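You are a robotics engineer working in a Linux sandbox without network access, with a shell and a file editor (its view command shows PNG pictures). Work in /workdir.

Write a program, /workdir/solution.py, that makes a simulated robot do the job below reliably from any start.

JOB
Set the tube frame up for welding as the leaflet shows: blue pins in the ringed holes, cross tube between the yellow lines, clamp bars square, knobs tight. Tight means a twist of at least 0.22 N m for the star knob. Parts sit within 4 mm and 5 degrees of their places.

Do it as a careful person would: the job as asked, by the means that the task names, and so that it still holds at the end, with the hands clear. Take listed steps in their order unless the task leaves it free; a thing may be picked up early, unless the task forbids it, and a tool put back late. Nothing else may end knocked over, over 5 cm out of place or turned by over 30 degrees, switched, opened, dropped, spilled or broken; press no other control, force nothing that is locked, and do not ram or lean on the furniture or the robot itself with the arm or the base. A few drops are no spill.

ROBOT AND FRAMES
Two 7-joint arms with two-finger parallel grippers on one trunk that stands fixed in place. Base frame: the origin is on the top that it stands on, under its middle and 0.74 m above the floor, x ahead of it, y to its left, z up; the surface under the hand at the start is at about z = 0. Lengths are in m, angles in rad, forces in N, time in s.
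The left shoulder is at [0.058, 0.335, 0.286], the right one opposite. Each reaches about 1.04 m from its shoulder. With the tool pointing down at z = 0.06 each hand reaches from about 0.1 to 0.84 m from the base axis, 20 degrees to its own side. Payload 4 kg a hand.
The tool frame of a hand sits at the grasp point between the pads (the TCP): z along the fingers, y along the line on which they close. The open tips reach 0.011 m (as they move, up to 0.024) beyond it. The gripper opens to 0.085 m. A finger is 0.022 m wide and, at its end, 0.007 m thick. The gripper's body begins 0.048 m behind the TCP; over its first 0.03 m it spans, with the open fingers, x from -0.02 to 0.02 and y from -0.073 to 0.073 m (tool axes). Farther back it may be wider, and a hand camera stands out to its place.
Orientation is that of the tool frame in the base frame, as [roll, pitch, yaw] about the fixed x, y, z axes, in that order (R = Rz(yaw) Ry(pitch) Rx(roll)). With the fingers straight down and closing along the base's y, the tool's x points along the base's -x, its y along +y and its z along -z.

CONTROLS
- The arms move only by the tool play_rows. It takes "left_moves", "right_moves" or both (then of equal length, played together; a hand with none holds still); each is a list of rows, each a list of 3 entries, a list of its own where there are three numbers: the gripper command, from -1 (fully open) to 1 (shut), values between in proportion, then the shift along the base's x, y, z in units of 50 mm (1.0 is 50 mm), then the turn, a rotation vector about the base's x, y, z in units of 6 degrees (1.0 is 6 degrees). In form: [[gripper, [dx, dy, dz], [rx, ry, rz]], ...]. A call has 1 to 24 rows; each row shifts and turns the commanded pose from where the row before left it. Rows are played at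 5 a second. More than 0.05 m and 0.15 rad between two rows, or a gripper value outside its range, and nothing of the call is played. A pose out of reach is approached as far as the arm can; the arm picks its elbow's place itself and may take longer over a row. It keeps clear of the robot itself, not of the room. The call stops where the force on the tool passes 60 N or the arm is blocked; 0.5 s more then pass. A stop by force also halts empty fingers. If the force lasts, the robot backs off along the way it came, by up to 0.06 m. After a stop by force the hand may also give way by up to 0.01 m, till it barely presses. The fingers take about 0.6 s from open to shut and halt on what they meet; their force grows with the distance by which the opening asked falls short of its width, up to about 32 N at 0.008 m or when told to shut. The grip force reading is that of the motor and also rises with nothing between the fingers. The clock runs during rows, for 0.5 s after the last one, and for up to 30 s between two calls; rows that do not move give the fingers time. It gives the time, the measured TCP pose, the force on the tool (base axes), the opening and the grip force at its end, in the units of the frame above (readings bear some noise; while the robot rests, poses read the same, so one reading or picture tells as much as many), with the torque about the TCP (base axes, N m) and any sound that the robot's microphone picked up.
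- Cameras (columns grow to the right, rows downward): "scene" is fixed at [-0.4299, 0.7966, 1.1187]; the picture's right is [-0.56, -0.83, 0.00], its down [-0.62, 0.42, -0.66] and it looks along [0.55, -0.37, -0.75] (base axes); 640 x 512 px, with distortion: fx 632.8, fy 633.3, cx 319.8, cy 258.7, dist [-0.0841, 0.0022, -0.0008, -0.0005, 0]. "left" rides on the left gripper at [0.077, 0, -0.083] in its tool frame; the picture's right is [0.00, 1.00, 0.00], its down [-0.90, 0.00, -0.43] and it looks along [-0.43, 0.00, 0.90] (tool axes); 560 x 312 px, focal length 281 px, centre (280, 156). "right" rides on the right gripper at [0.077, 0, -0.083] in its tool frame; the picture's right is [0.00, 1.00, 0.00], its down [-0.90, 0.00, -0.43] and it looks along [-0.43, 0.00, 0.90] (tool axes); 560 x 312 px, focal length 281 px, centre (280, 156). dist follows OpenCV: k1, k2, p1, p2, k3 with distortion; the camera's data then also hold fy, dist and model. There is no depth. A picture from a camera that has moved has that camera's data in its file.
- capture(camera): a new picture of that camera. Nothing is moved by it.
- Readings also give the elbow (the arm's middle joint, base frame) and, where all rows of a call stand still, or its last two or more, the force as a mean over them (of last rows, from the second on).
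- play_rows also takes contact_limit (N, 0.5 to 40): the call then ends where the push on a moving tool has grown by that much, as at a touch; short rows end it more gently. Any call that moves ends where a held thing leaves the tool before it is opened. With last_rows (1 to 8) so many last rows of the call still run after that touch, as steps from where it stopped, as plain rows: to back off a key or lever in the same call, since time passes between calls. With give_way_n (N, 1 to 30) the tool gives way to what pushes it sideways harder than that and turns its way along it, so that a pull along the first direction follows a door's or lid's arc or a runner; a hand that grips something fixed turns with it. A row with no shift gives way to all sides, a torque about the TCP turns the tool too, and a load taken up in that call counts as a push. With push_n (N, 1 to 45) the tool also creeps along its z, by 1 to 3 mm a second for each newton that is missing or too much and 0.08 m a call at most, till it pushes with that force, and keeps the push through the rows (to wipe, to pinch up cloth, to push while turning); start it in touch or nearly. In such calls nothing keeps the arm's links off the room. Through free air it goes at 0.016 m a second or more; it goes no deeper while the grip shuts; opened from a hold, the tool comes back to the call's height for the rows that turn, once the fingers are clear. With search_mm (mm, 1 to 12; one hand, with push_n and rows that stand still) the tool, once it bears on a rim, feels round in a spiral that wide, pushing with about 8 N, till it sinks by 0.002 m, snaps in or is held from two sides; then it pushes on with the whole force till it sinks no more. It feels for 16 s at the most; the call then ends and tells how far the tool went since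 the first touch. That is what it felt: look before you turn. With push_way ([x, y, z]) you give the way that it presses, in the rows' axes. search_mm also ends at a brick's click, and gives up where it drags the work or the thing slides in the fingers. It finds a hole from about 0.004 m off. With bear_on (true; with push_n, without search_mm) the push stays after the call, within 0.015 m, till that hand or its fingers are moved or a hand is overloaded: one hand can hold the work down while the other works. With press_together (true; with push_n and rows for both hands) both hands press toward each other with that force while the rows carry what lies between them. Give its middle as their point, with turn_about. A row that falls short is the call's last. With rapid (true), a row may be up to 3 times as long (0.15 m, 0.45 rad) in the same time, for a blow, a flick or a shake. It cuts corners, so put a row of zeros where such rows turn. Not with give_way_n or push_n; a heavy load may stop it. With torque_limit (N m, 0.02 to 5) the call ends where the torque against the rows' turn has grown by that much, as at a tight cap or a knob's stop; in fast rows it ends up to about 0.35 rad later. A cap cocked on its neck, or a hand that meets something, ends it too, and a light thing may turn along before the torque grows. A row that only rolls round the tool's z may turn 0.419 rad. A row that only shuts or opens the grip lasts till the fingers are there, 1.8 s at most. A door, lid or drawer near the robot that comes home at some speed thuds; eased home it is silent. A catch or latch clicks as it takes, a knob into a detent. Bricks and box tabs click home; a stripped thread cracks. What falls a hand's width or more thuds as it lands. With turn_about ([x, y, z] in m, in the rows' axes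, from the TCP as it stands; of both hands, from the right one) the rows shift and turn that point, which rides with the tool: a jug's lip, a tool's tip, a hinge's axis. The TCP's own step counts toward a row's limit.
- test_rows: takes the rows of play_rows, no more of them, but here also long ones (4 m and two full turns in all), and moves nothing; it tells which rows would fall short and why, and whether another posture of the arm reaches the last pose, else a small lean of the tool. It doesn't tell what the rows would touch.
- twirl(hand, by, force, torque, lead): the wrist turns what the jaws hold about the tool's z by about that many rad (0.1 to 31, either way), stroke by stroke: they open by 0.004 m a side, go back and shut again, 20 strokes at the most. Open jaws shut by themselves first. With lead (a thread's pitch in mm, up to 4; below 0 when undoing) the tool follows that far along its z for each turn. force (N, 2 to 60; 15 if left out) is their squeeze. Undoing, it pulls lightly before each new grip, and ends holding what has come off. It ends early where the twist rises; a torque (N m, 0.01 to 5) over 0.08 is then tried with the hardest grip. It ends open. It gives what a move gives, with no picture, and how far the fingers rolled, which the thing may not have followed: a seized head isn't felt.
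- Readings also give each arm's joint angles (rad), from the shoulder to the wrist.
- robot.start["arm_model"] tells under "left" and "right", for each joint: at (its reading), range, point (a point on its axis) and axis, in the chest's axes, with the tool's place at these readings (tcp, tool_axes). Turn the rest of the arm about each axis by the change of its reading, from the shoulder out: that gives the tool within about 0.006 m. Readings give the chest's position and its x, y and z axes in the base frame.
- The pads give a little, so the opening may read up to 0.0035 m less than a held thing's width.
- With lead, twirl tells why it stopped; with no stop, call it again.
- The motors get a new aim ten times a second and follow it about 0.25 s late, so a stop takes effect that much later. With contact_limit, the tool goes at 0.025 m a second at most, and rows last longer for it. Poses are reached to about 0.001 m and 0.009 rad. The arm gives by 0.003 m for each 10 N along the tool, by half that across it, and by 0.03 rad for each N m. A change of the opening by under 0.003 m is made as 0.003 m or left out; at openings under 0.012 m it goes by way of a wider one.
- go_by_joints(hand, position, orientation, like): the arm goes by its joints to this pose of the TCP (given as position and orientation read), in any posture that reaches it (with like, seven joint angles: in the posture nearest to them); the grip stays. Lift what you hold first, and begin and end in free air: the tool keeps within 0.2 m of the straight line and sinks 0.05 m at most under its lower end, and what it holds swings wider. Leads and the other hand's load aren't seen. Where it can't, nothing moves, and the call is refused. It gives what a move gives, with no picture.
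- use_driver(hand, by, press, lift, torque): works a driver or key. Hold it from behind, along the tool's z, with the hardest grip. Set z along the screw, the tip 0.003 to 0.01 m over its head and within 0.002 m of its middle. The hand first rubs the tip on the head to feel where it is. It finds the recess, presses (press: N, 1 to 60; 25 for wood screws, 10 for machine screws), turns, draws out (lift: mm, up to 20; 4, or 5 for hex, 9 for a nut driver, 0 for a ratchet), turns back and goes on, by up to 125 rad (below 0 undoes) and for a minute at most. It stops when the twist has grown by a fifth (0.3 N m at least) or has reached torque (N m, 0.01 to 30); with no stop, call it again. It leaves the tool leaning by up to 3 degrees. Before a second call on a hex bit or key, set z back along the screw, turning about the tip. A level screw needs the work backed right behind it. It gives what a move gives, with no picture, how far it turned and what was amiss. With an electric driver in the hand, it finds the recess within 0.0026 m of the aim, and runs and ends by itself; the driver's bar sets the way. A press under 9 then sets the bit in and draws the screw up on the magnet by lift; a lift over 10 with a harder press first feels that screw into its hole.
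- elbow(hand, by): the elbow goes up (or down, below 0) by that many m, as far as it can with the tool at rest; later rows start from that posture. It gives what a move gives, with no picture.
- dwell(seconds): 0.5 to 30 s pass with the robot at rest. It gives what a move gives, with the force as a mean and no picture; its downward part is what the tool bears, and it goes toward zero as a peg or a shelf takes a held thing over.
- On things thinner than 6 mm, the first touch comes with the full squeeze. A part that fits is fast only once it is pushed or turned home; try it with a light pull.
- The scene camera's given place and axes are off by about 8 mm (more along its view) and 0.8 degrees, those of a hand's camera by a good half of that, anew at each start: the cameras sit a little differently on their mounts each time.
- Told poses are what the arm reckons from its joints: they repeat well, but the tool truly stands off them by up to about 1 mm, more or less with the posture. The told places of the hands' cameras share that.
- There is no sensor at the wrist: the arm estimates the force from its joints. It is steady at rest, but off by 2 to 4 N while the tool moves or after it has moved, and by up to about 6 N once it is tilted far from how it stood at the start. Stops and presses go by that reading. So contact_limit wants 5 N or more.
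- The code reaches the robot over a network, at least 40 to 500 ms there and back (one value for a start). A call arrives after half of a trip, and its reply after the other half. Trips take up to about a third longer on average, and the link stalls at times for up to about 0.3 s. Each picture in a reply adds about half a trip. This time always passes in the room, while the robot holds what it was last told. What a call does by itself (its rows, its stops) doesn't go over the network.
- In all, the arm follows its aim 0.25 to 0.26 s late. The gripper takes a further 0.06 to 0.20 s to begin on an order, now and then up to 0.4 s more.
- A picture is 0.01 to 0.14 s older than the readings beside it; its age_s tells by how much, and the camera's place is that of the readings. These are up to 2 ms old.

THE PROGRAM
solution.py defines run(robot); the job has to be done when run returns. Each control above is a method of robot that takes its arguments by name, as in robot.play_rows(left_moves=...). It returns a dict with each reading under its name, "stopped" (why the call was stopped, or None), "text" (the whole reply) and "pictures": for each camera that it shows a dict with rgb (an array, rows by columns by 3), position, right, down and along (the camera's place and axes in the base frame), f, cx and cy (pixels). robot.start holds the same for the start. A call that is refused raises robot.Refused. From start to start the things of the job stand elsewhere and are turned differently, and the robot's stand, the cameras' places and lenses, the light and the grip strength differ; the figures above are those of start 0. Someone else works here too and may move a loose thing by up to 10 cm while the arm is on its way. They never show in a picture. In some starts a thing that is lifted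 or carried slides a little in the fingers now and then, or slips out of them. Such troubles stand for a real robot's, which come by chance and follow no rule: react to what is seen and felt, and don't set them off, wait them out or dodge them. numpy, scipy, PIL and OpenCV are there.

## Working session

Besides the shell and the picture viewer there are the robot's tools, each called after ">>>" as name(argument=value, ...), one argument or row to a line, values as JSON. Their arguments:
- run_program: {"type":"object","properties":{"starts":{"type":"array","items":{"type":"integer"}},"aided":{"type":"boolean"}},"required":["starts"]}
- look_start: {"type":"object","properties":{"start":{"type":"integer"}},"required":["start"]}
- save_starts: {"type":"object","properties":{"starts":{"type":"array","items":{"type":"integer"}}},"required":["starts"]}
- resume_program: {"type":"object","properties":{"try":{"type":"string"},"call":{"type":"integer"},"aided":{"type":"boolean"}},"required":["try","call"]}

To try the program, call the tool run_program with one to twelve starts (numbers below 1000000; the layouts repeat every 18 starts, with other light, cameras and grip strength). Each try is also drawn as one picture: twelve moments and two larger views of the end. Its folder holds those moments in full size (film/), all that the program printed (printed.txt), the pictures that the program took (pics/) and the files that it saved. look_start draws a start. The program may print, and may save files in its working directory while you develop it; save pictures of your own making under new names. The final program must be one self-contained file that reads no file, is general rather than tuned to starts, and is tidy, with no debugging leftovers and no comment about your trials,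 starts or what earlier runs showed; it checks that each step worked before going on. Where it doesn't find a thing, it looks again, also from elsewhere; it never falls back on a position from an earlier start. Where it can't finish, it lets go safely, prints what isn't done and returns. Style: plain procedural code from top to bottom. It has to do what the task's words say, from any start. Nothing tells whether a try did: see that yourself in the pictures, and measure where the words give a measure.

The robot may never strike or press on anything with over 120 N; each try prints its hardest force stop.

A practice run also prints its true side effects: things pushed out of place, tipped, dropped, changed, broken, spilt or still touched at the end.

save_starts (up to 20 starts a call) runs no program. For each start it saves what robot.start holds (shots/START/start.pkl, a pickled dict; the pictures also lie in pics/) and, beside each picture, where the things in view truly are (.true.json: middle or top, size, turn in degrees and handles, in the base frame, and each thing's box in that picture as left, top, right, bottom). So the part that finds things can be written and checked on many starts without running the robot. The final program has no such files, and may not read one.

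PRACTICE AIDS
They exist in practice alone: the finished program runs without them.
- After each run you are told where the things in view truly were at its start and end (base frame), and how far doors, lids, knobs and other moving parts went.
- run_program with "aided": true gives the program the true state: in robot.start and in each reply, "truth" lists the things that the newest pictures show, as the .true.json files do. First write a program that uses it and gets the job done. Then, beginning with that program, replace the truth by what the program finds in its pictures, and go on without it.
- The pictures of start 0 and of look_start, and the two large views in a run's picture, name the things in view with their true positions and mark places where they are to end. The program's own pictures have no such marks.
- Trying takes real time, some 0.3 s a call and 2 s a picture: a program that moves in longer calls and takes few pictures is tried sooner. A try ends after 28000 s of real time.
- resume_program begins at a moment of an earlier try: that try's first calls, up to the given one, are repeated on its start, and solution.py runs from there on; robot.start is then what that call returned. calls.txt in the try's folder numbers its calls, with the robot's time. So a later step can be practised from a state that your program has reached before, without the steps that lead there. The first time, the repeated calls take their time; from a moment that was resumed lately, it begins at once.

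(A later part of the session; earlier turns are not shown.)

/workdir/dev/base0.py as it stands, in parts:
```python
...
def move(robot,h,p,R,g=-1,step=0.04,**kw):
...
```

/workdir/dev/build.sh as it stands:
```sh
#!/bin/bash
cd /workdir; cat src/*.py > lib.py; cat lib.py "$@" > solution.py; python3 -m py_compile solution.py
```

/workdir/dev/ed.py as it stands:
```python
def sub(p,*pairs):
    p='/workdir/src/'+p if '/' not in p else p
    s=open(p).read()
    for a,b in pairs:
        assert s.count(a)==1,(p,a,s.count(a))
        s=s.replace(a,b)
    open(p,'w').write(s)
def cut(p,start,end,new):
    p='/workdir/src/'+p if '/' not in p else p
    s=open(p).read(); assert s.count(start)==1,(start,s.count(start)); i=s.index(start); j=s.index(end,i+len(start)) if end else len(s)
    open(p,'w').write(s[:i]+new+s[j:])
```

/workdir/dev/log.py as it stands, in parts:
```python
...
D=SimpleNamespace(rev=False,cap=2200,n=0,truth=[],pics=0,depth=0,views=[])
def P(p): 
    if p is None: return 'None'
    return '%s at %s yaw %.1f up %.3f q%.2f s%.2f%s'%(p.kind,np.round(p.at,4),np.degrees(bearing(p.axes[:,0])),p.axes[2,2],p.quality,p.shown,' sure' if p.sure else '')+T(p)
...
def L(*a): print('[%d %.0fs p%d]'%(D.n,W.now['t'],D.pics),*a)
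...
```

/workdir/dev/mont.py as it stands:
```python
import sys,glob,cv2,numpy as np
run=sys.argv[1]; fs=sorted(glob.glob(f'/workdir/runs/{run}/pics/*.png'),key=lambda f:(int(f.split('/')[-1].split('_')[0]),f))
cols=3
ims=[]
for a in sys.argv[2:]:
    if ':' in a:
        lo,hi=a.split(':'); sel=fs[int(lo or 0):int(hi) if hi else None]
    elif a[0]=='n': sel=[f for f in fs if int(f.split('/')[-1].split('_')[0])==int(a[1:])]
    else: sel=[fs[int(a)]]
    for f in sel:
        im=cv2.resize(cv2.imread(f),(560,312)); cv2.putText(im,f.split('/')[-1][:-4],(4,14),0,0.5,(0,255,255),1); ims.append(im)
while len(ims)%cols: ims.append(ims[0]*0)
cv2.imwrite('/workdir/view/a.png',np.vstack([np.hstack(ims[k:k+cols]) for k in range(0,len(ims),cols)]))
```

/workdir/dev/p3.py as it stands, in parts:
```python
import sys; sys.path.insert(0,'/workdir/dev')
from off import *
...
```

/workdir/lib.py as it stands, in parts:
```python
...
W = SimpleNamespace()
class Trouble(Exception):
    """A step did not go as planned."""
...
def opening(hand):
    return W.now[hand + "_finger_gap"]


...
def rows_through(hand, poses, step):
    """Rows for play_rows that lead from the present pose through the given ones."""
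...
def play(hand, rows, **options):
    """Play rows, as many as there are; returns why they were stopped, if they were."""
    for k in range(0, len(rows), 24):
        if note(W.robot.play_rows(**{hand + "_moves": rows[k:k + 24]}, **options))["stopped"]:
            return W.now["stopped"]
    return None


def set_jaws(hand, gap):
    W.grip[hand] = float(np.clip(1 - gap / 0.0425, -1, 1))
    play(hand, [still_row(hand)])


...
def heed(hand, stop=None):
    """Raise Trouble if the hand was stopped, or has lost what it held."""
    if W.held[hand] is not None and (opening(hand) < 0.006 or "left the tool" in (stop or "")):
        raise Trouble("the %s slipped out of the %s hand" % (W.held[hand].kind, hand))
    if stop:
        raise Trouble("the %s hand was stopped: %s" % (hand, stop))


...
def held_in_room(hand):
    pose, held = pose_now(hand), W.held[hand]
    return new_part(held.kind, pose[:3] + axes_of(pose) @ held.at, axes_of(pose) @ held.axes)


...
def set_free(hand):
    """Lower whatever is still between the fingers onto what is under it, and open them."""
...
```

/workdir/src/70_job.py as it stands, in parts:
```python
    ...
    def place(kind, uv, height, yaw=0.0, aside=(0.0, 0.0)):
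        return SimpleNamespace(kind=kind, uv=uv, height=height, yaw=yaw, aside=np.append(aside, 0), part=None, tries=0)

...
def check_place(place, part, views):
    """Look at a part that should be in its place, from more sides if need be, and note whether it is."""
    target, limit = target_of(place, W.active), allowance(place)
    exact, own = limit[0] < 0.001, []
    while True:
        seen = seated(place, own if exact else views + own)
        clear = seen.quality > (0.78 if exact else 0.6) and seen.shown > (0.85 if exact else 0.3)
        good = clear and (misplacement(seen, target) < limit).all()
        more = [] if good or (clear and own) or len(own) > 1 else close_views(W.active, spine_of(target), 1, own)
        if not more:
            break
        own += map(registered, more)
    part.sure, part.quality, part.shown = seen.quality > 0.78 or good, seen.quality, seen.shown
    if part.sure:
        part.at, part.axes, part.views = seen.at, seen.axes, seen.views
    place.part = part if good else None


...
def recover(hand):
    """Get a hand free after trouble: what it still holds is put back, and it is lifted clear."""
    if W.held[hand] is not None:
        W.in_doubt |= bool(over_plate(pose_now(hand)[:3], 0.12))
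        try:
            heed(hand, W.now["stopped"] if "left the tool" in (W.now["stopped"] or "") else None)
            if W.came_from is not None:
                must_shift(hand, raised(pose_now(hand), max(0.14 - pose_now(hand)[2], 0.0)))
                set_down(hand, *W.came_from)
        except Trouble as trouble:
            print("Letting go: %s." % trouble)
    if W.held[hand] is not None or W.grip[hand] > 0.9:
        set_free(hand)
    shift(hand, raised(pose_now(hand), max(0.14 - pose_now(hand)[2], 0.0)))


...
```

>>> run_program(
  starts=[36,37,38,39,40,41,42,43,44,45],
  aided=true,
)

```text
start 36: the program ran to its end; ended at 1236 s after 565 calls; force stops 0; side effects: none; picture: runs/016_start36/film.png
truly, at the start (base frame, m): stop pin middle [0.398, -0.046, 0.025], turned -90.0 degrees; stop pin middle [0.399, -0.104, 0.025], turned -90.0 degrees; stop pin middle [0.399, -0.162, 0.025], turned -90.0 degrees; stop pin middle [0.458, -0.045, 0.025], turned -90.0 degrees; stop pin middle [0.459, -0.103, 0.025], turned -90.0 degrees; stop pin middle [0.459, -0.161, 0.025], turned -90.0 degrees; long mitred tube middle [0.312, 0.617, 0.01], turned 18.0 degrees; short mitred tube middle [0.268, 0.474, 0.01], turned -99.0 degrees; clamp bar middle [0.455, -0.232, 0.005], turned -83.0 degrees; long mitred tube middle [0.301, 0.681, 0.01], turned 14.0 degrees; short mitred tube middle [0.351, 0.477, 0.01], turned -74.0 degrees; clamp bar middle [0.454, -0.322, 0.005], turned -65.0 degrees; cross tube middle [0.41, 0.486, 0.01], turned -85.0 degrees; star knob middle [0.678, 0.051, 0.012], turned -175.0 degrees; star knob middle [0.551, -0.11, 0.012], turned 112.0 degrees; beech pin block middle [0.429, -0.104, 0.011],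 turned -90.0 degrees
truly, at the end (base frame, m): stop pin middle [0.358, 0.032, 0.039], turned -77.0 degrees; stop pin middle [0.296, 0.326, 0.039], turned -33.0 degrees; stop pin middle [0.404, 0.298, 0.039], turned -56.0 degrees; stop pin middle [0.249, 0.061, 0.039], turned -55.0 degrees; stop pin middle [0.208, 0.257, 0.039], turned -32.0 degrees; long mitred tube middle [0.251, 0.163, 0.046], turned -79.0 degrees; short mitred tube middle [0.352, 0.054, 0.046], turned 12.0 degrees; clamp bar middle [0.31, 0.252, 0.061], turned 102.0 degrees; long mitred tube middle [0.403, 0.195, 0.046], turned 102.0 degrees; short mitred tube middle [0.301, 0.304, 0.046], turned -168.0 degrees; clamp bar middle [0.342, 0.107, 0.061], turned -78.0 degrees; cross tube middle [0.327, 0.18, 0.046], turned -168.0 degrees; star knob middle [0.341, 0.106, 0.078], turned 175.0 degrees; punch holder middle [0.261, -0.677, 0.008], turned 12.0 degrees; oilstone case middle [0.474, -0.525, 0.023], turned -82.0 degrees; welding wire pack middle [0.503, 0.748, 0.025], turned -83.0 degrees

start 37: the program ran to its end; ended at 1024 s after 504 calls; force stops 0; side effects: none; picture: runs/016_start37/film.png
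truly, at the start (base frame, m): stop pin middle [0.394, -0.104, 0.025], turned -109.0 degrees; stop pin middle [0.375, -0.158, 0.025], turned -109.0 degrees; stop pin middle [0.355, -0.213, 0.025], turned -109.0 degrees; stop pin middle [0.45, -0.124, 0.025], turned -109.0 degrees; stop pin middle [0.431, -0.178, 0.025], turned -109.0 degrees; stop pin middle [0.412, -0.233, 0.025], turned -109.0 degrees; long mitred tube middle [0.499, 0.549, 0.01], turned -12.0 degrees; short mitred tube middle [0.387, 0.427, 0.01], turned -88.0 degrees; clamp bar middle [0.218, -0.225, 0.005], turned -76.0 degrees; long mitred tube middle [0.545, 0.653, 0.01], turned -11.0 degrees; short mitred tube middle [0.52, 0.41, 0.01], turned -83.0 degrees; clamp bar middle [0.301, -0.38, 0.005], turned -92.0 degrees; cross tube middle [0.596, 0.4, 0.01], turned -110.0 degrees; star knob middle [0.54, -0.164, 0.012], turned -94.0 degrees; star knob middle [0.554, -0.246, 0.012], turned -93.0 degrees; beech pin block middle [0.403, -0.168, 0.011], turned -109.0 degrees
truly, at the end (base frame, m): stop pin middle [0.303, 0.259, 0.039], turned -77.0 degrees; stop pin middle [0.411, 0.287, 0.039], turned -50.0 degrees; stop pin middle [0.26, 0.063, 0.039], turned -99.0 degrees; stop pin middle [0.499, 0.216, 0.039], turned -68.0 degrees; stop pin middle [0.457, 0.02, 0.039], turned -91.0 degrees; stop pin middle [0.348, -0.007, 0.039], turned -99.0 degrees; long mitred tube middle [0.456, 0.124, 0.046], turned 78.0 degrees; short mitred tube middle [0.406, 0.265, 0.046], turned 168.0 degrees; clamp bar middle [0.396, 0.213, 0.061], turned -102.0 degrees; long mitred tube middle [0.304, 0.157, 0.046], turned -102.0 degrees; short mitred tube middle [0.352, 0.015, 0.046], turned -12.0 degrees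; clamp bar middle [0.364, 0.066, 0.061], turned -102.0 degrees; cross tube middle [0.379, 0.139, 0.046], turned 167.0 degrees; star knob middle [0.364, 0.065, 0.078], turned -81.0 degrees; star knob middle [0.396, 0.212, 0.078], turned -64.0 degrees; oilstone case middle [0.227, -0.564, 0.023], turned -106.0 degrees

start 38: the program ran to its end; ended at 1330 s after 602 calls; force stops 0; side effects: none; picture: runs/016_start38/film.png
truly, at the start (base frame, m): stop pin middle [0.189, 0.032, 0.025], turned -135.0 degrees; stop pin middle [0.148, -0.009, 0.025], turned -135.0 degrees; stop pin middle [0.232, -0.01, 0.025], turned -135.0 degrees; stop pin middle [0.191, -0.051, 0.025], turned -135.0 degrees; stop pin middle [0.15, -0.092, 0.025], turned -135.0 degrees; long mitred tube middle [0.747, 0.398, 0.01], turned -54.0 degrees; short mitred tube middle [0.664, 0.272, 0.01], turned -149.0 degrees; clamp bar middle [0.082, -0.159, 0.005], turned -146.0 degrees; long mitred tube middle [0.896, 0.379, 0.01], turned -33.0 degrees; short mitred tube middle [0.702, 0.216, 0.01], turned -152.0 degrees; clamp bar middle [-0.06, -0.107, 0.005], turned -143.0 degrees; cross tube middle [0.787, 0.115, 0.01], turned -165.0 degrees; star knob middle [0.254, -0.12, 0.012], turned -143.0 degrees; star knob middle [0.205, -0.236, 0.012], turned -112.0 degrees; leaflet middle [0.554, -0.072, 0.133], turned -149.0 degrees; beech pin block middle [0.169, -0.03, 0.011], turned -135.0 degrees
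truly, at the end (base frame, m): stop pin middle [0.433, 0.28, 0.039], turned -72.0 degrees; stop pin middle [0.269, 0.167, 0.039], turned -89.0 degrees; stop pin middle [0.284, 0.056, 0.039], turned -120.0 degrees; stop pin middle [0.548, 0.115, 0.039], turned -95.0 degrees; stop pin middle [0.532, 0.226, 0.039], turned -77.0 degrees; stop pin middle [0.383, 0.002, 0.039], turned -100.0 degrees; long mitred tube middle [0.452, 0.077, 0.046], turned 35.0 degrees; short mitred tube middle [0.512, 0.214, 0.046], turned 125.0 degrees; clamp bar middle [0.47, 0.184, 0.061], turned -145.0 degrees; long mitred tube middle [0.364, 0.205, 0.046], turned -146.0 degrees; short mitred tube middle [0.302, 0.069, 0.046], turned -55.0 degrees; clamp bar middle [0.347, 0.097, 0.061], turned -146.0 degrees; cross tube middle [0.407, 0.141, 0.046], turned -55.0 degrees; star knob middle [0.469, 0.182, 0.078], turned -114.0 degrees; star knob middle [0.347, 0.097, 0.078], turned -79.0 degrees; welding rod pack middle [0.261, -0.386, 0.025], turned -143.0 degrees

start 39: the program ran to its end; ended at 1030 s after 502 calls; force stops 0; side effects: none; picture: runs/016_start39/film.png
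truly, at the start (base frame, m): stop pin middle [0.391, -0.075, 0.025], turned -62.0 degrees; stop pin middle [0.418, -0.127, 0.025], turned -62.0 degrees; stop pin middle [0.445, -0.178, 0.025], turned -62.0 degrees; stop pin middle [0.444, -0.047, 0.025], turned -62.0 degrees; stop pin middle [0.471, -0.098, 0.025], turned -62.0 degrees; stop pin middle [0.498, -0.15, 0.025], turned -62.0 degrees; long mitred tube middle [0.235, 0.642, 0.01], turned 26.0 degrees; short mitred tube middle [0.329, 0.491, 0.01], turned -72.0 degrees; clamp bar middle [0.386, -0.259, 0.005], turned -82.0 degrees; long mitred tube middle [0.272, 0.735, 0.01], turned -171.0 degrees; short mitred tube middle [0.382, 0.494, 0.01], turned -81.0 degrees; clamp bar middle [0.522, -0.329, 0.005], turned -62.0 degrees; cross tube middle [0.43, 0.515, 0.01], turned -75.0 degrees; star knob middle [0.598, -0.007, 0.012], turned -112.0 degrees; star knob middle [0.592, -0.18, 0.012], turned 158.0 degrees; beech pin block middle [0.444, -0.112, 0.011], turned -62.0 degrees
truly, at the end (base frame, m): stop pin middle [0.316, 0.332, 0.039], turned -8.0 degrees; stop pin middle [0.355, 0.034, 0.039], turned -31.0 degrees; stop pin middle [0.422, 0.295, 0.039], turned -9.0 degrees; stop pin middle [0.448, 0.097, 0.039], turned -53.0 degrees; stop pin middle [0.249, 0.071, 0.039], turned -29.0 degrees; stop pin middle [0.223, 0.269, 0.039], turned -10.0 degrees; long mitred tube middle [0.258, 0.172, 0.046], turned -83.0 degrees; short mitred tube middle [0.319, 0.31, 0.046], turned -173.0 degrees; clamp bar middle [0.344, 0.109, 0.061], turned -82.0 degrees; long mitred tube middle [0.412, 0.193, 0.046], turned 98.0 degrees; short mitred tube middle [0.352, 0.056, 0.046], turned 7.0 degrees; clamp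 bar middle [0.327, 0.257, 0.061], turned -83.0 degrees; cross tube middle [0.335, 0.183, 0.046], turned -173.0 degrees; star knob middle [0.326, 0.256, 0.078], turned -98.0 degrees; star knob middle [0.344, 0.108, 0.078], turned -176.0 degrees; oilstone case middle [0.428, -0.531, 0.023], turned -87.0 degrees

start 40: the program ran to its end; ended at 1244 s after 579 calls; force stops 0; side effects: none; picture: runs/016_start40/film.png
truly, at the start (base frame, m): stop pin middle [0.201, -0.069, 0.025], turned -164.0 degrees; stop pin middle [0.145, -0.086, 0.025], turned -164.0 degrees; stop pin middle [0.089, -0.102, 0.025], turned -164.0 degrees; stop pin middle [0.217, -0.127, 0.025], turned -164.0 degrees; stop pin middle [0.162, -0.143, 0.025], turned -164.0 degrees; stop pin middle [0.106, -0.159, 0.025], turned -164.0 degrees; long mitred tube middle [0.742, 0.316, 0.01], turned -56.0 degrees; short mitred tube middle [0.631, 0.274, 0.01], turned -167.0 degrees; clamp bar middle [0.001, -0.147, 0.005], turned -154.0 degrees; long mitred tube middle [0.806, 0.387, 0.01], turned 144.0 degrees; short mitred tube middle [0.649, 0.188, 0.01], turned -139.0 degrees; clamp bar middle [-0.08, -0.172, 0.005], turned -129.0 degrees; cross tube middle [0.707, 0.148, 0.01], turned -146.0 degrees; star knob middle [0.344, -0.199, 0.012], turned -120.0 degrees; star knob middle [0.187, -0.28, 0.012], turned -161.0 degrees; leaflet middle [0.583, -0.082, 0.133], turned -148.0 degrees
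truly, at the end (base frame, m): stop pin middle [0.498, 0.08, 0.039], turned -131.0 degrees; stop pin middle [0.389, 0.249, 0.039], turned -114.0 degrees; stop pin middle [0.233, 0.03, 0.039], turned -132.0 degrees; stop pin middle [0.486, 0.192, 0.039], turned -108.0 degrees; stop pin middle [0.329, -0.028, 0.039], turned -133.0 degrees; stop pin middle [0.221, 0.142, 0.039], turned -111.0 degrees; long mitred tube middle [0.401, 0.045, 0.046], turned 32.0 degrees; short mitred tube middle [0.466, 0.181, 0.046], turned 122.0 degrees; clamp bar middle [0.296, 0.07, 0.061], turned -148.0 degrees; long mitred tube middle [0.318, 0.177, 0.046], turned -147.0 degrees; short mitred tube middle [0.253, 0.04, 0.046], turned -58.0 degrees; clamp bar middle [0.423, 0.15, 0.061], turned -147.0 degrees; cross tube middle [0.359, 0.111, 0.046], turned -58.0 degrees; star knob middle [0.422, 0.15, 0.078], turned -109.0 degrees; star knob middle [0.295, 0.07, 0.078], turned -149.0 degrees; welding rod pack middle [0.194, -0.41, 0.025], turned -145.0 degrees

start 41: the program ran to its end; ended at 1269 s after 543 calls; force stops 0; side effects: none; picture: runs/016_start41/film.png
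truly, at the start (base frame, m): stop pin middle [0.284, -0.126, 0.025], turned -116.0 degrees; stop pin middle [0.259, -0.178, 0.025], turned -116.0 degrees; stop pin middle [0.234, -0.231, 0.025], turned -116.0 degrees; stop pin middle [0.338, -0.152, 0.025], turned -116.0 degrees; stop pin middle [0.313, -0.205, 0.025], turned -116.0 degrees; stop pin middle [0.288, -0.257, 0.025], turned -116.0 degrees; long mitred tube middle [0.602, 0.482, 0.01], turned -29.0 degrees; short mitred tube middle [0.512, 0.393, 0.01], turned -118.0 degrees; clamp bar middle [0.117, -0.25, 0.005], turned -120.0 degrees; long mitred tube middle [0.638, 0.54, 0.01], turned -28.0 degrees; short mitred tube middle [0.598, 0.336, 0.01], turned -111.0 degrees; clamp bar middle [0.103, -0.164, 0.005], turned -107.0 degrees; cross tube middle [0.641, 0.285, 0.01], turned -123.0 degrees; star knob middle [0.488, -0.183, 0.012], turned -148.0 degrees; star knob middle [0.348, -0.311, 0.012], turned -116.0 degrees; beech pin block middle [0.286, -0.192, 0.011], turned -116.0 degrees
truly, at the end (base frame, m): stop pin middle [0.407, -0.011, 0.039], turned -102.0 degrees; stop pin middle [0.447, 0.255, 0.039], turned -56.0 degrees; stop pin middle [0.336, 0.263, 0.039], turned -57.0 degrees; stop pin middle [0.509, 0.161, 0.039], turned -80.0 degrees; stop pin middle [0.234, 0.09, 0.039], turned -103.0 degrees; stop pin middle [0.295, -0.004, 0.039], turned -101.0 degrees; long mitred tube middle [0.438, 0.087, 0.046], turned 60.0 degrees; short mitred tube middle [0.436, 0.236, 0.046], turned 149.0 degrees; clamp bar middle [0.333, 0.061, 0.061], turned -120.0 degrees; long mitred tube middle [0.304, 0.166, 0.046], turned -121.0 degrees; short mitred tube middle [0.305, 0.017, 0.046],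 turned -30.0 degrees; clamp bar middle [0.41, 0.191, 0.061], turned -120.0 degrees; cross tube middle [0.371, 0.126, 0.046], turned 149.0 degrees; star knob middle [0.408, 0.189, 0.078], turned -138.0 degrees; star knob middle [0.333, 0.06, 0.078], turned -109.0 degrees; welding rod pack middle [0.459, -0.414, 0.025], turned -119.0 degrees

start 42: the program ran to its end; ended at 1131 s after 547 calls; force stops 0; side effects: none; picture: runs/016_start42/film.png
truly, at the start (base frame, m): stop pin middle [0.152, -0.048, 0.025], turned -136.0 degrees; stop pin middle [0.11, -0.089, 0.025], turned -136.0 degrees; stop pin middle [0.068, -0.129, 0.025], turned -136.0 degrees; stop pin middle [0.194, -0.092, 0.025], turned -136.0 degrees; stop pin middle [0.152, -0.132, 0.025], turned -136.0 degrees; stop pin middle [0.11, -0.172, 0.025], turned -136.0 degrees; long mitred tube middle [0.569, 0.463, 0.01], turned -46.0 degrees; short mitred tube middle [0.548, 0.282, 0.01], turned -158.0 degrees; clamp bar middle [-0.025, -0.161, 0.005], turned -120.0 degrees; long mitred tube middle [0.72, 0.428, 0.01], turned -56.0 degrees; short mitred tube middle [0.628, 0.265, 0.01], turned -136.0 degrees; clamp bar middle [-0.117, -0.189, 0.005], turned -149.0 degrees; cross tube middle [0.639, 0.206, 0.01], turned -148.0 degrees; star knob middle [0.245, -0.204, 0.012], turned -103.0 degrees; star knob middle [0.191, -0.329, 0.012], turned -112.0 degrees; leaflet middle [0.578, -0.09, 0.133], turned -137.0 degrees
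truly, at the end (base frame, m): stop pin middle [0.328, 0.236, 0.039], turned -70.0 degrees; stop pin middle [0.325, -0.048, 0.039], turned -115.0 degrees; stop pin middle [0.219, -0.011, 0.039], turned -137.0 degrees; stop pin middle [0.468, 0.092, 0.039], turned -92.0 degrees; stop pin middle [0.434, 0.199, 0.039], turned -69.0 degrees; stop pin middle [0.185, 0.096, 0.039], turned -115.0 degrees; long mitred tube middle [0.381, 0.038, 0.046], turned 44.0 degrees; short mitred tube middle [0.418, 0.182, 0.046], turned 134.0 degrees; clamp bar middle [0.273, 0.042, 0.061], turned -135.0 degrees; long mitred tube middle [0.272, 0.15, 0.046], turned -136.0 degrees; short mitred tube middle [0.235, 0.005, 0.046], turned -46.0 degrees; clamp bar middle [0.379, 0.146, 0.061], turned 44.0 degrees; cross tube middle [0.327, 0.094, 0.046], turned 134.0 degrees; star knob middle [0.381, 0.145, 0.078], turned -75.0 degrees; star knob middle [0.272, 0.04, 0.078], turned -113.0 degrees; welding rod pack middle [0.27, -0.45, 0.025], turned -134.0 degrees

start 43: the program ran to its end; ended at 1126 s after 565 calls; force stops 0; side effects: none; picture: runs/016_start43/film.png
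truly, at the start (base frame, m): stop pin middle [0.17, -0.058, 0.025], turned -131.0 degrees; stop pin middle [0.132, -0.102, 0.025], turned -131.0 degrees; stop pin middle [0.094, -0.146, 0.025], turned -131.0 degrees; stop pin middle [0.216, -0.098, 0.025], turned -131.0 degrees; stop pin middle [0.178, -0.142, 0.025], turned -131.0 degrees; stop pin middle [0.14, -0.185, 0.025], turned -131.0 degrees; long mitred tube middle [0.663, 0.402, 0.01], turned -50.0 degrees; short mitred tube middle [0.562, 0.318, 0.01], turned -165.0 degrees; clamp bar middle [0.02, -0.189, 0.005], turned -132.0 degrees; long mitred tube middle [0.749, 0.425, 0.01], turned -58.0 degrees; short mitred tube middle [0.607, 0.232, 0.01], turned -149.0 degrees; cross tube middle [0.688, 0.202, 0.01], turned -153.0 degrees; star knob middle [0.298, -0.262, 0.012], turned -132.0 degrees; star knob middle [0.196, -0.313, 0.012], turned -149.0 degrees; leaflet middle [0.524, -0.111, 0.133], turned -133.0 degrees; beech pin block middle [0.155, -0.122, 0.011], turned -131.0 degrees
truly, at the end (base frame, m): stop pin middle [0.321, -0.023, 0.039], turned -113.0 degrees; stop pin middle [0.444, 0.217, 0.039], turned -60.0 degrees; stop pin middle [0.217, 0.019, 0.039], turned -113.0 degrees; stop pin middle [0.471, 0.108, 0.039], turned -90.0 degrees; stop pin middle [0.34, 0.259, 0.039], turned -66.0 degrees; stop pin middle [0.189, 0.128, 0.039], turned 158.0 degrees; long mitred tube middle [0.382, 0.06, 0.046], turned 41.0 degrees; short mitred tube middle [0.427, 0.202, 0.046], turned 131.0 degrees; clamp bar middle [0.274, 0.069, 0.061], turned 41.0 degrees; long mitred tube middle [0.28, 0.177, 0.046], turned -139.0 degrees; short mitred tube middle [0.234, 0.034, 0.046], turned -49.0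 degrees; clamp bar middle [0.387, 0.167, 0.061], turned 41.0 degrees; cross tube middle [0.329, 0.119, 0.046], turned -49.0 degrees; star knob middle [0.386, 0.166, 0.078], turned -105.0 degrees; star knob middle [0.272, 0.068, 0.078], turned -146.0 degrees; welding rod pack middle [0.244, -0.422, 0.025], turned -137.0 degrees

start 44: the program ran to its end; ended at 1357 s after 624 calls; force stops 0; side effects: none; picture: runs/016_start44/film.png
truly, at the start (base frame, m): stop pin middle [0.206, -0.024, 0.025], turned -143.0 degrees; stop pin middle [0.159, -0.058, 0.025], turned -143.0 degrees; stop pin middle [0.113, -0.093, 0.025], turned -143.0 degrees; stop pin middle [0.242, -0.072, 0.025], turned -143.0 degrees; stop pin middle [0.195, -0.107, 0.025], turned -143.0 degrees; stop pin middle [0.149, -0.141, 0.025], turned -143.0 degrees; long mitred tube middle [0.666, 0.439, 0.01], turned -40.0 degrees; short mitred tube middle [0.548, 0.379, 0.01], turned 65.0 degrees; clamp bar middle [0.048, -0.173, 0.005], turned -135.0 degrees; long mitred tube middle [0.751, 0.445, 0.01], turned -37.0 degrees; short mitred tube middle [0.62, 0.309, 0.01], turned -109.0 degrees; clamp bar middle [-0.053, -0.201, 0.005], turned -134.0 degrees; cross tube middle [0.727, 0.232, 0.01], turned -167.0 degrees; star knob middle [0.264, -0.16, 0.012], turned -139.0 degrees; star knob middle [0.403, -0.229, 0.012], turned -142.0 degrees; leaflet middle [0.595, -0.057, 0.133], turned -135.0 degrees
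truly, at the end (base frame, m): stop pin middle [0.386, -0.009, 0.039], turned -119.0 degrees; stop pin middle [0.369, 0.274, 0.039], turned -73.0 degrees; stop pin middle [0.278, 0.021, 0.039], turned -141.0 degrees; stop pin middle [0.478, 0.245, 0.039], turned -97.0 degrees; stop pin middle [0.519, 0.141, 0.039], turned -95.0 degrees; stop pin middle [0.236, 0.125, 0.039], turned -140.0 degrees; long mitred tube middle [0.435, 0.081, 0.046], turned 49.0 degrees; short mitred tube middle [0.293, 0.038, 0.046], turned -42.0 degrees; clamp bar middle [0.328, 0.077, 0.061], turned -132.0 degrees; long mitred tube middle [0.319, 0.184, 0.046], turned -132.0 degrees; short mitred tube middle [0.462, 0.228, 0.046], turned 138.0 degrees; clamp bar middle [0.428, 0.189, 0.061], turned 48.0 degrees; cross tube middle [0.377, 0.133, 0.046], turned 138.0 degrees; star knob middle [0.427, 0.188, 0.078], turned -111.0 degrees; star knob middle [0.327, 0.076, 0.078], turned -160.0 degrees; welding rod pack middle [0.36, -0.414, 0.025], turned -130.0 degrees

start 45: the program ran to its end; ended at 1144 s after 542 calls; force stops 0; side effects: none; picture: runs/016_start45/film.png
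truly, at the start (base frame, m): stop pin middle [0.362, -0.144, 0.025], turned -100.0 degrees; stop pin middle [0.352, -0.201, 0.025], turned -100.0 degrees; stop pin middle [0.342, -0.258, 0.025], turned -100.0 degrees; stop pin middle [0.421, -0.155, 0.025], turned -100.0 degrees; stop pin middle [0.411, -0.212, 0.025], turned -100.0 degrees; stop pin middle [0.401, -0.269, 0.025], turned -100.0 degrees; long mitred tube middle [0.458, 0.52, 0.01], turned -5.0 degrees; short mitred tube middle [0.429, 0.396, 0.01], turned -85.0 degrees; clamp bar middle [0.197, -0.216, 0.005], turned -100.0 degrees; long mitred tube middle [0.294, 0.62, 0.01], turned -22.0 degrees; short mitred tube middle [0.497, 0.379, 0.01], turned -95.0 degrees; clamp bar middle [0.215, -0.358, 0.005], turned -127.0 degrees; cross tube middle [0.627, 0.373, 0.01], turned -67.0 degrees; star knob middle [0.486, -0.152, 0.012], turned -177.0 degrees; star knob middle [0.54, -0.327, 0.012], turned -157.0 degrees; leaflet middle [0.667, 0.071, 0.133], turned -94.0 degrees
truly, at the end (base frame, m): stop pin middle [0.368, 0.258, 0.039], turned -61.0 degrees; stop pin middle [0.448, 0.0, 0.039], turned -83.0 degrees; stop pin middle [0.343, -0.042, 0.039], turned -61.0 degrees; stop pin middle [0.247, 0.016, 0.039], turned -61.0 degrees; stop pin middle [0.464, 0.199, 0.039], turned -60.0 degrees; stop pin middle [0.264, 0.215, 0.039], turned -39.0 degrees; long mitred tube middle [0.434, 0.102, 0.046], turned 85.0 degrees; short mitred tube middle [0.365, 0.235, 0.046], turned 175.0 degrees; clamp bar middle [0.362, 0.183, 0.061], turned -95.0 degrees; long mitred tube middle [0.278, 0.114, 0.046], turned -95.0 degrees; short mitred tube middle [0.346, -0.02, 0.046], turned -5.0 degrees; clamp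 bar middle [0.349, 0.034, 0.061], turned -95.0 degrees; cross tube middle [0.354, 0.108, 0.046], turned 175.0 degrees; star knob middle [0.348, 0.033, 0.078], turned -168.0 degrees; star knob middle [0.361, 0.181, 0.078], turned -131.0 degrees; oilstone case middle [0.295, -0.61, 0.023], turned -99.0 degrees
```

```bash
cd /workdir
cat > dev/sum.sh <<'EOF'
#!/bin/bash
# short digest of a run batch
for d in /workdir/runs/$1_start*; do echo "== $(basename $d) $(grep END $d/printed.txt)"; grep -h "Trouble\|Not done\|Letting\|Traceback\|Error\|SystemExit\|search\|examine\|BAD\|adjust\|unwind\|DETOUR\|fish\|odd\|REFUSED\|DROP\|thud" $d/printed.txt | sed 's/ | err.*//; s/ pick \[.*\] play/ play/' | cut -c1-${2:-120} | head -${3:-14}; done
EOF
chmod +x dev/sum.sh; dev/sum.sh 016
```

```text
== 016_start36 [565 1236s p87] END cpu 39
[263 403s p44]   check BAD [0.8 0.3 0.1 2.2] long tube at [0.4032 0.1939 0.0461] yaw -78.4 up 1.000 q1.00 s0.97 sure
[263 403s p44]   adjust
[280 426s p47]   check BAD [0.8 0.1 0.1 4.8] long tube at [0.4027 0.1954 0.0461] yaw -78.5 up 1.000 q1.00 s0.97 sure
[280 426s p47]   adjust
[498 951s p77] MOVE knob [0.075 0.   ] right cost 1.32 play 0.016 DETOUR cpu 14.1
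[520 997s p79] examine knob at [ 0.5328 -0.0223  0.0119] yaw -112.8 up 1.000 q0.00 s0.00
== 016_start37 [504 1024s p82] END cpu 24
[258 348s p44]   check BAD [1.1 0.8 0.1 0.2] long tube at [0.4567 0.1238 0.0461] yaw -102.2 up 1.000 q1.00 s0.95 sure
[258 348s p44]   adjust
[436 582s p72]   check BAD [0.4 1.  0.  4.7] cross tube at [0.3797 0.1381 0.046 ] yaw -12.5 up 1.000 q0.54 s0.79
[436 582s p72] examine cross tube at [0.3797 0.1381 0.046 ] yaw -12.5 up 1.000 q0.54 s0.79
== 016_start38 [602 1330s p89] END cpu 26
Trouble: the pin slipped out of the left hand.
Letting go: the pin slipped out of the left hand.
[207 340s p35] search pin
[306 492s p48]    text play_rows heard: thud stopped in row 6 (left hand): the held thing left the tool; the commanded p
Trouble: the long tube slipped out of the left hand.
Letting go: the long tube slipped out of the left hand.
[308 496s p48] search long tube
[316 510s p50] examine long tube at [0.8344 0.3217 0.01  ] yaw -38.9 up 1.000 q0.84 s0.70
[322 518s p52] MOVE long tube (0, -0.0775) left cost 3.89 play 0.016 DETOUR cpu 0.6
[351 569s p54] examine long tube at [0.4922 0.4425 0.0137] yaw -10.4 up 0.790 q0.00 s0.00
== 016_start39 [502 1030s p78] END cpu 25
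[282 374s p48]   check BAD [0.9 0.4 0.1 0. ] long tube at [0.2583 0.1719 0.0461] yaw 97.4 up 1.000 q1.00 s0.95 sure
[282 374s p48]   adjust
== 016_start40 [579 1244s p88] END cpu 27
[0 0s p0] unwind left
[52 80s p12] unwind right
Trouble: the pin slipped out of the left hand.
Letting go: the pin slipped out of the left hand.
[157 236s p29] search pin
[289 427s p49]   check BAD [0.7 0.8 0.  4.2] long tube at [0.3999 0.0458 0.046 ] yaw -147.2 up 1.000 q1.00 s0.95 sure
[289 427s p49]   adjust
[495 745s p78]   check BAD [ 0.4  1.1  0.  15.5] cross tube at [0.3582 0.1102 0.046 ] yaw -58.3 up 1.000 q0.57 s0.68
[495 745s p78] examine cross tube at [0.3582 0.1102 0.046 ] yaw -58.3 up 1.000 q0.57 s0.68
== 016_start41 [543 1269s p86] END cpu 25
[0 0s p0] unwind left
[293 498s p48]   check BAD [1.2 0.1 0.  0.1] long tube at [0.3047 0.1662 0.046 ] yaw 59.5 up 1.000 q1.00 s0.94 sure
[293 498s p48]   adjust
[468 787s p74]   check BAD [0.  0.8 0.  6.4] cross tube at [0.3706 0.1251 0.046 ] yaw -30.9 up 1.000 q0.60 s0.70
[476 799s p76] examine cross tube at [0.3706 0.1251 0.046 ] yaw -30.9 up 1.000 q0.60 s0.70
== 016_start42 [547 1131s p79] END cpu 23
== 016_start43 [565 1126s p82] END cpu 24
[0 0s p0] unwind left
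[87 117s p21] examine pin at [ 0.1712 -0.0581  0.033 ] yaw 0.0 up 1.000 q0.87 s1.00
Trouble: the long tube was not gripped.
[284 375s p46] examine long tube at [0.7485 0.4258 0.01  ] yaw 122.2 up 1.000 q1.00 s1.00
== 016_start44 [624 1357s p96] END cpu 34
[0 0s p0] unwind left
[92 154s p23] examine pin at [ 0.1587 -0.0579  0.0343] yaw -66.0 up 0.997 q0.99 s1.00
[247 388s p43] search long tube
[461 736s p72] search knob
[507 809s p81]   check BAD [0. 0. 0. 4.] long tube at [0.4355 0.0814 0.046 ] yaw -131.4 up 1.000 q1.00 s0.30 sure
[541 1049s p84] MOVE knob [0.075 0.   ] left cost 0.84 play 0.016 DETOUR cpu 6.1
[564 1093s p86] examine knob at [0.6537 0.262  0.0123] yaw 45.3 up 1.000 q0.00 s0.00
== 016_start45 [542 1144s p82] END cpu 24
Trouble: the long tube slipped out of the left hand.
Letting go: the long tube slipped out of the left hand.
[241 351s p40] search long tube
[303 442s p50]   check BAD [1.2 0.5 0.  1.6] long tube at [0.278  0.1154 0.046 ] yaw 85.1 up 1.000 q0.97 s0.93 sure
[303 442s p50]   adjust
[325 471s p53] examine short tube at [0.496  0.3789 0.01  ] yaw 85.0 up 1.000 q1.00 s0.71
```

View /workdir/runs/016_start36/film.png

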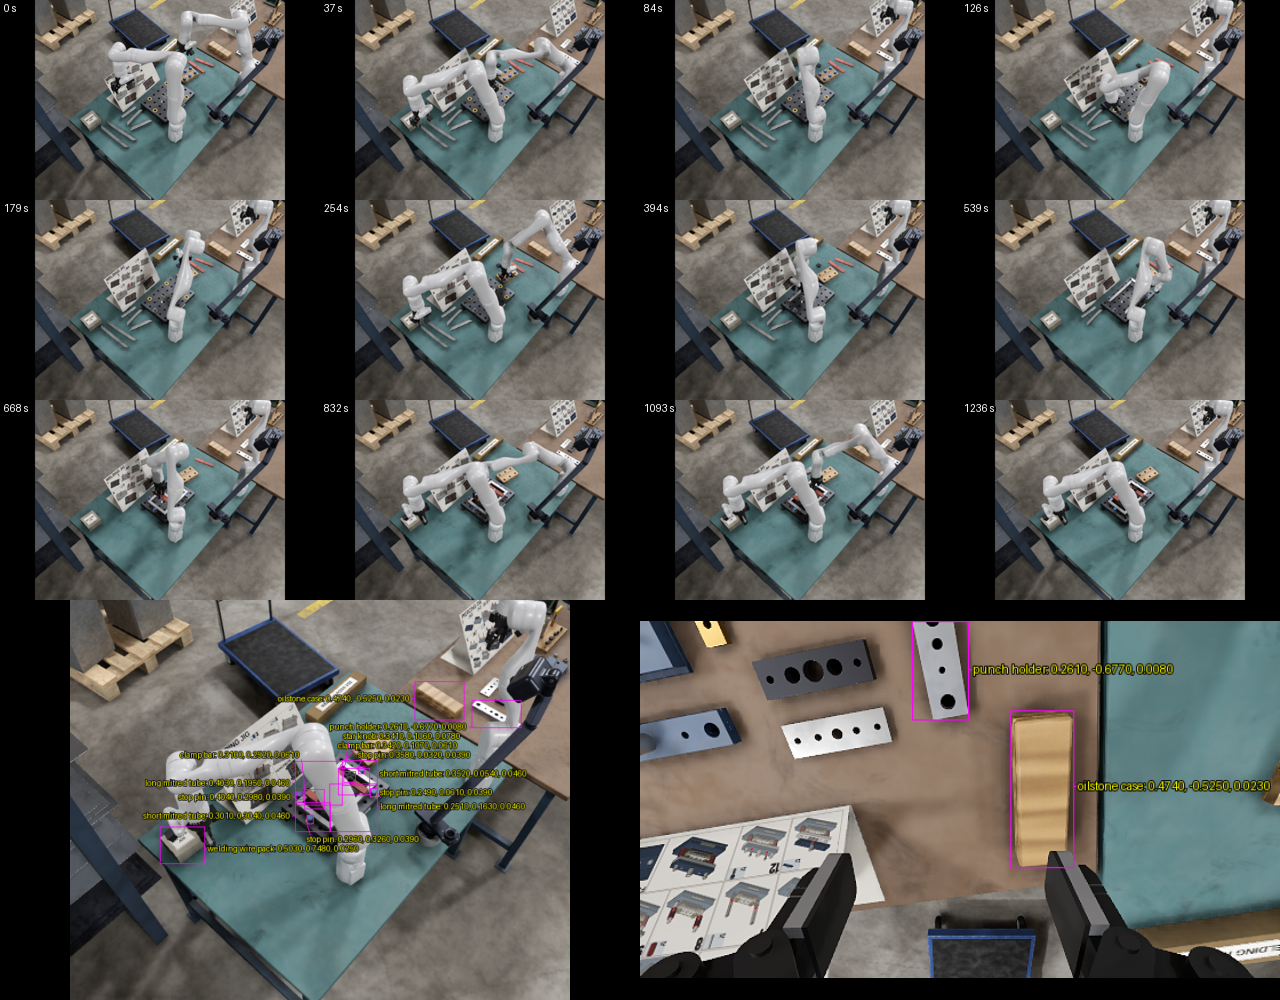

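```bash
cd /workdir && python dev/mont.py 016_start36 -3: && cat > dev/drop.py <<'EOF'

# ---- dev: deliberate drops
D.cap=3200
def _run_drop(robot):
    D.rng=np.random.default_rng(int(np.asarray(robot.start['pictures']['scene']['rgb']).sum()))
    D.mode=MODE or 'AB'[D.rng.integers(2)]; D.dropped={}; print('DROP mode',D.mode)
    _orig_run(robot)
_orig_run=_run; _run=_run_drop
_follow=follow
def follow(hand,way):
    held=W.held[hand]
    if held is not None and getattr(D,'armed',False) and len(way)>2:
        D.armed=False; k=int(D.rng.integers(1,len(way)))
        _follow(hand,way[:k]); rows=rows_through(hand,way[k:k+2],0.04)
        for r in rows: r[0]=float(1-(opening(hand)+0.02)/0.0425)
        L('DROP',P(held_in_room(hand)))
        play(hand,rows); set_jaws(hand,0.0); heed(hand); raise Trouble('dev drop')
    _follow(hand,way)
_carry=carry
def carry(move):
    D.armed=False
    if move.place is not None:
        key=id(move.place); p={'A':{'pin':.6,'long tube':.5,'short tube':.5,'cross tube':.7},'B':{'clamp bar':.8,'knob':1.0}}[D.mode].get(move.place.kind,0)
        if key not in D.dropped: D.dropped[key]=1; D.armed=D.rng.random()<p
    return _carry(move)
_fill=fill
def fill(place):
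    if D.mode=='A' and place.kind=='clamp bar' and not W.in_doubt: raise SystemExit('mode A done')
    return _fill(place)
MODE=None
EOF
cat > /tmp/e.py <<'EOF'
import sys; sys.path.insert(0,'/workdir/dev')
from ed import *
sub('70_job.py',('(0.85 if exact else 0.3)','(0.85 if exact else 0.2)'),
('''        except Trouble as trouble:
            print("Letting go: %s." % trouble)
''','''        except Trouble:
            set_free(hand)
'''))
EOF
python /tmp/e.py; dev/build.sh dev/log.py dev/drop.py
```

```text
(no output)
```

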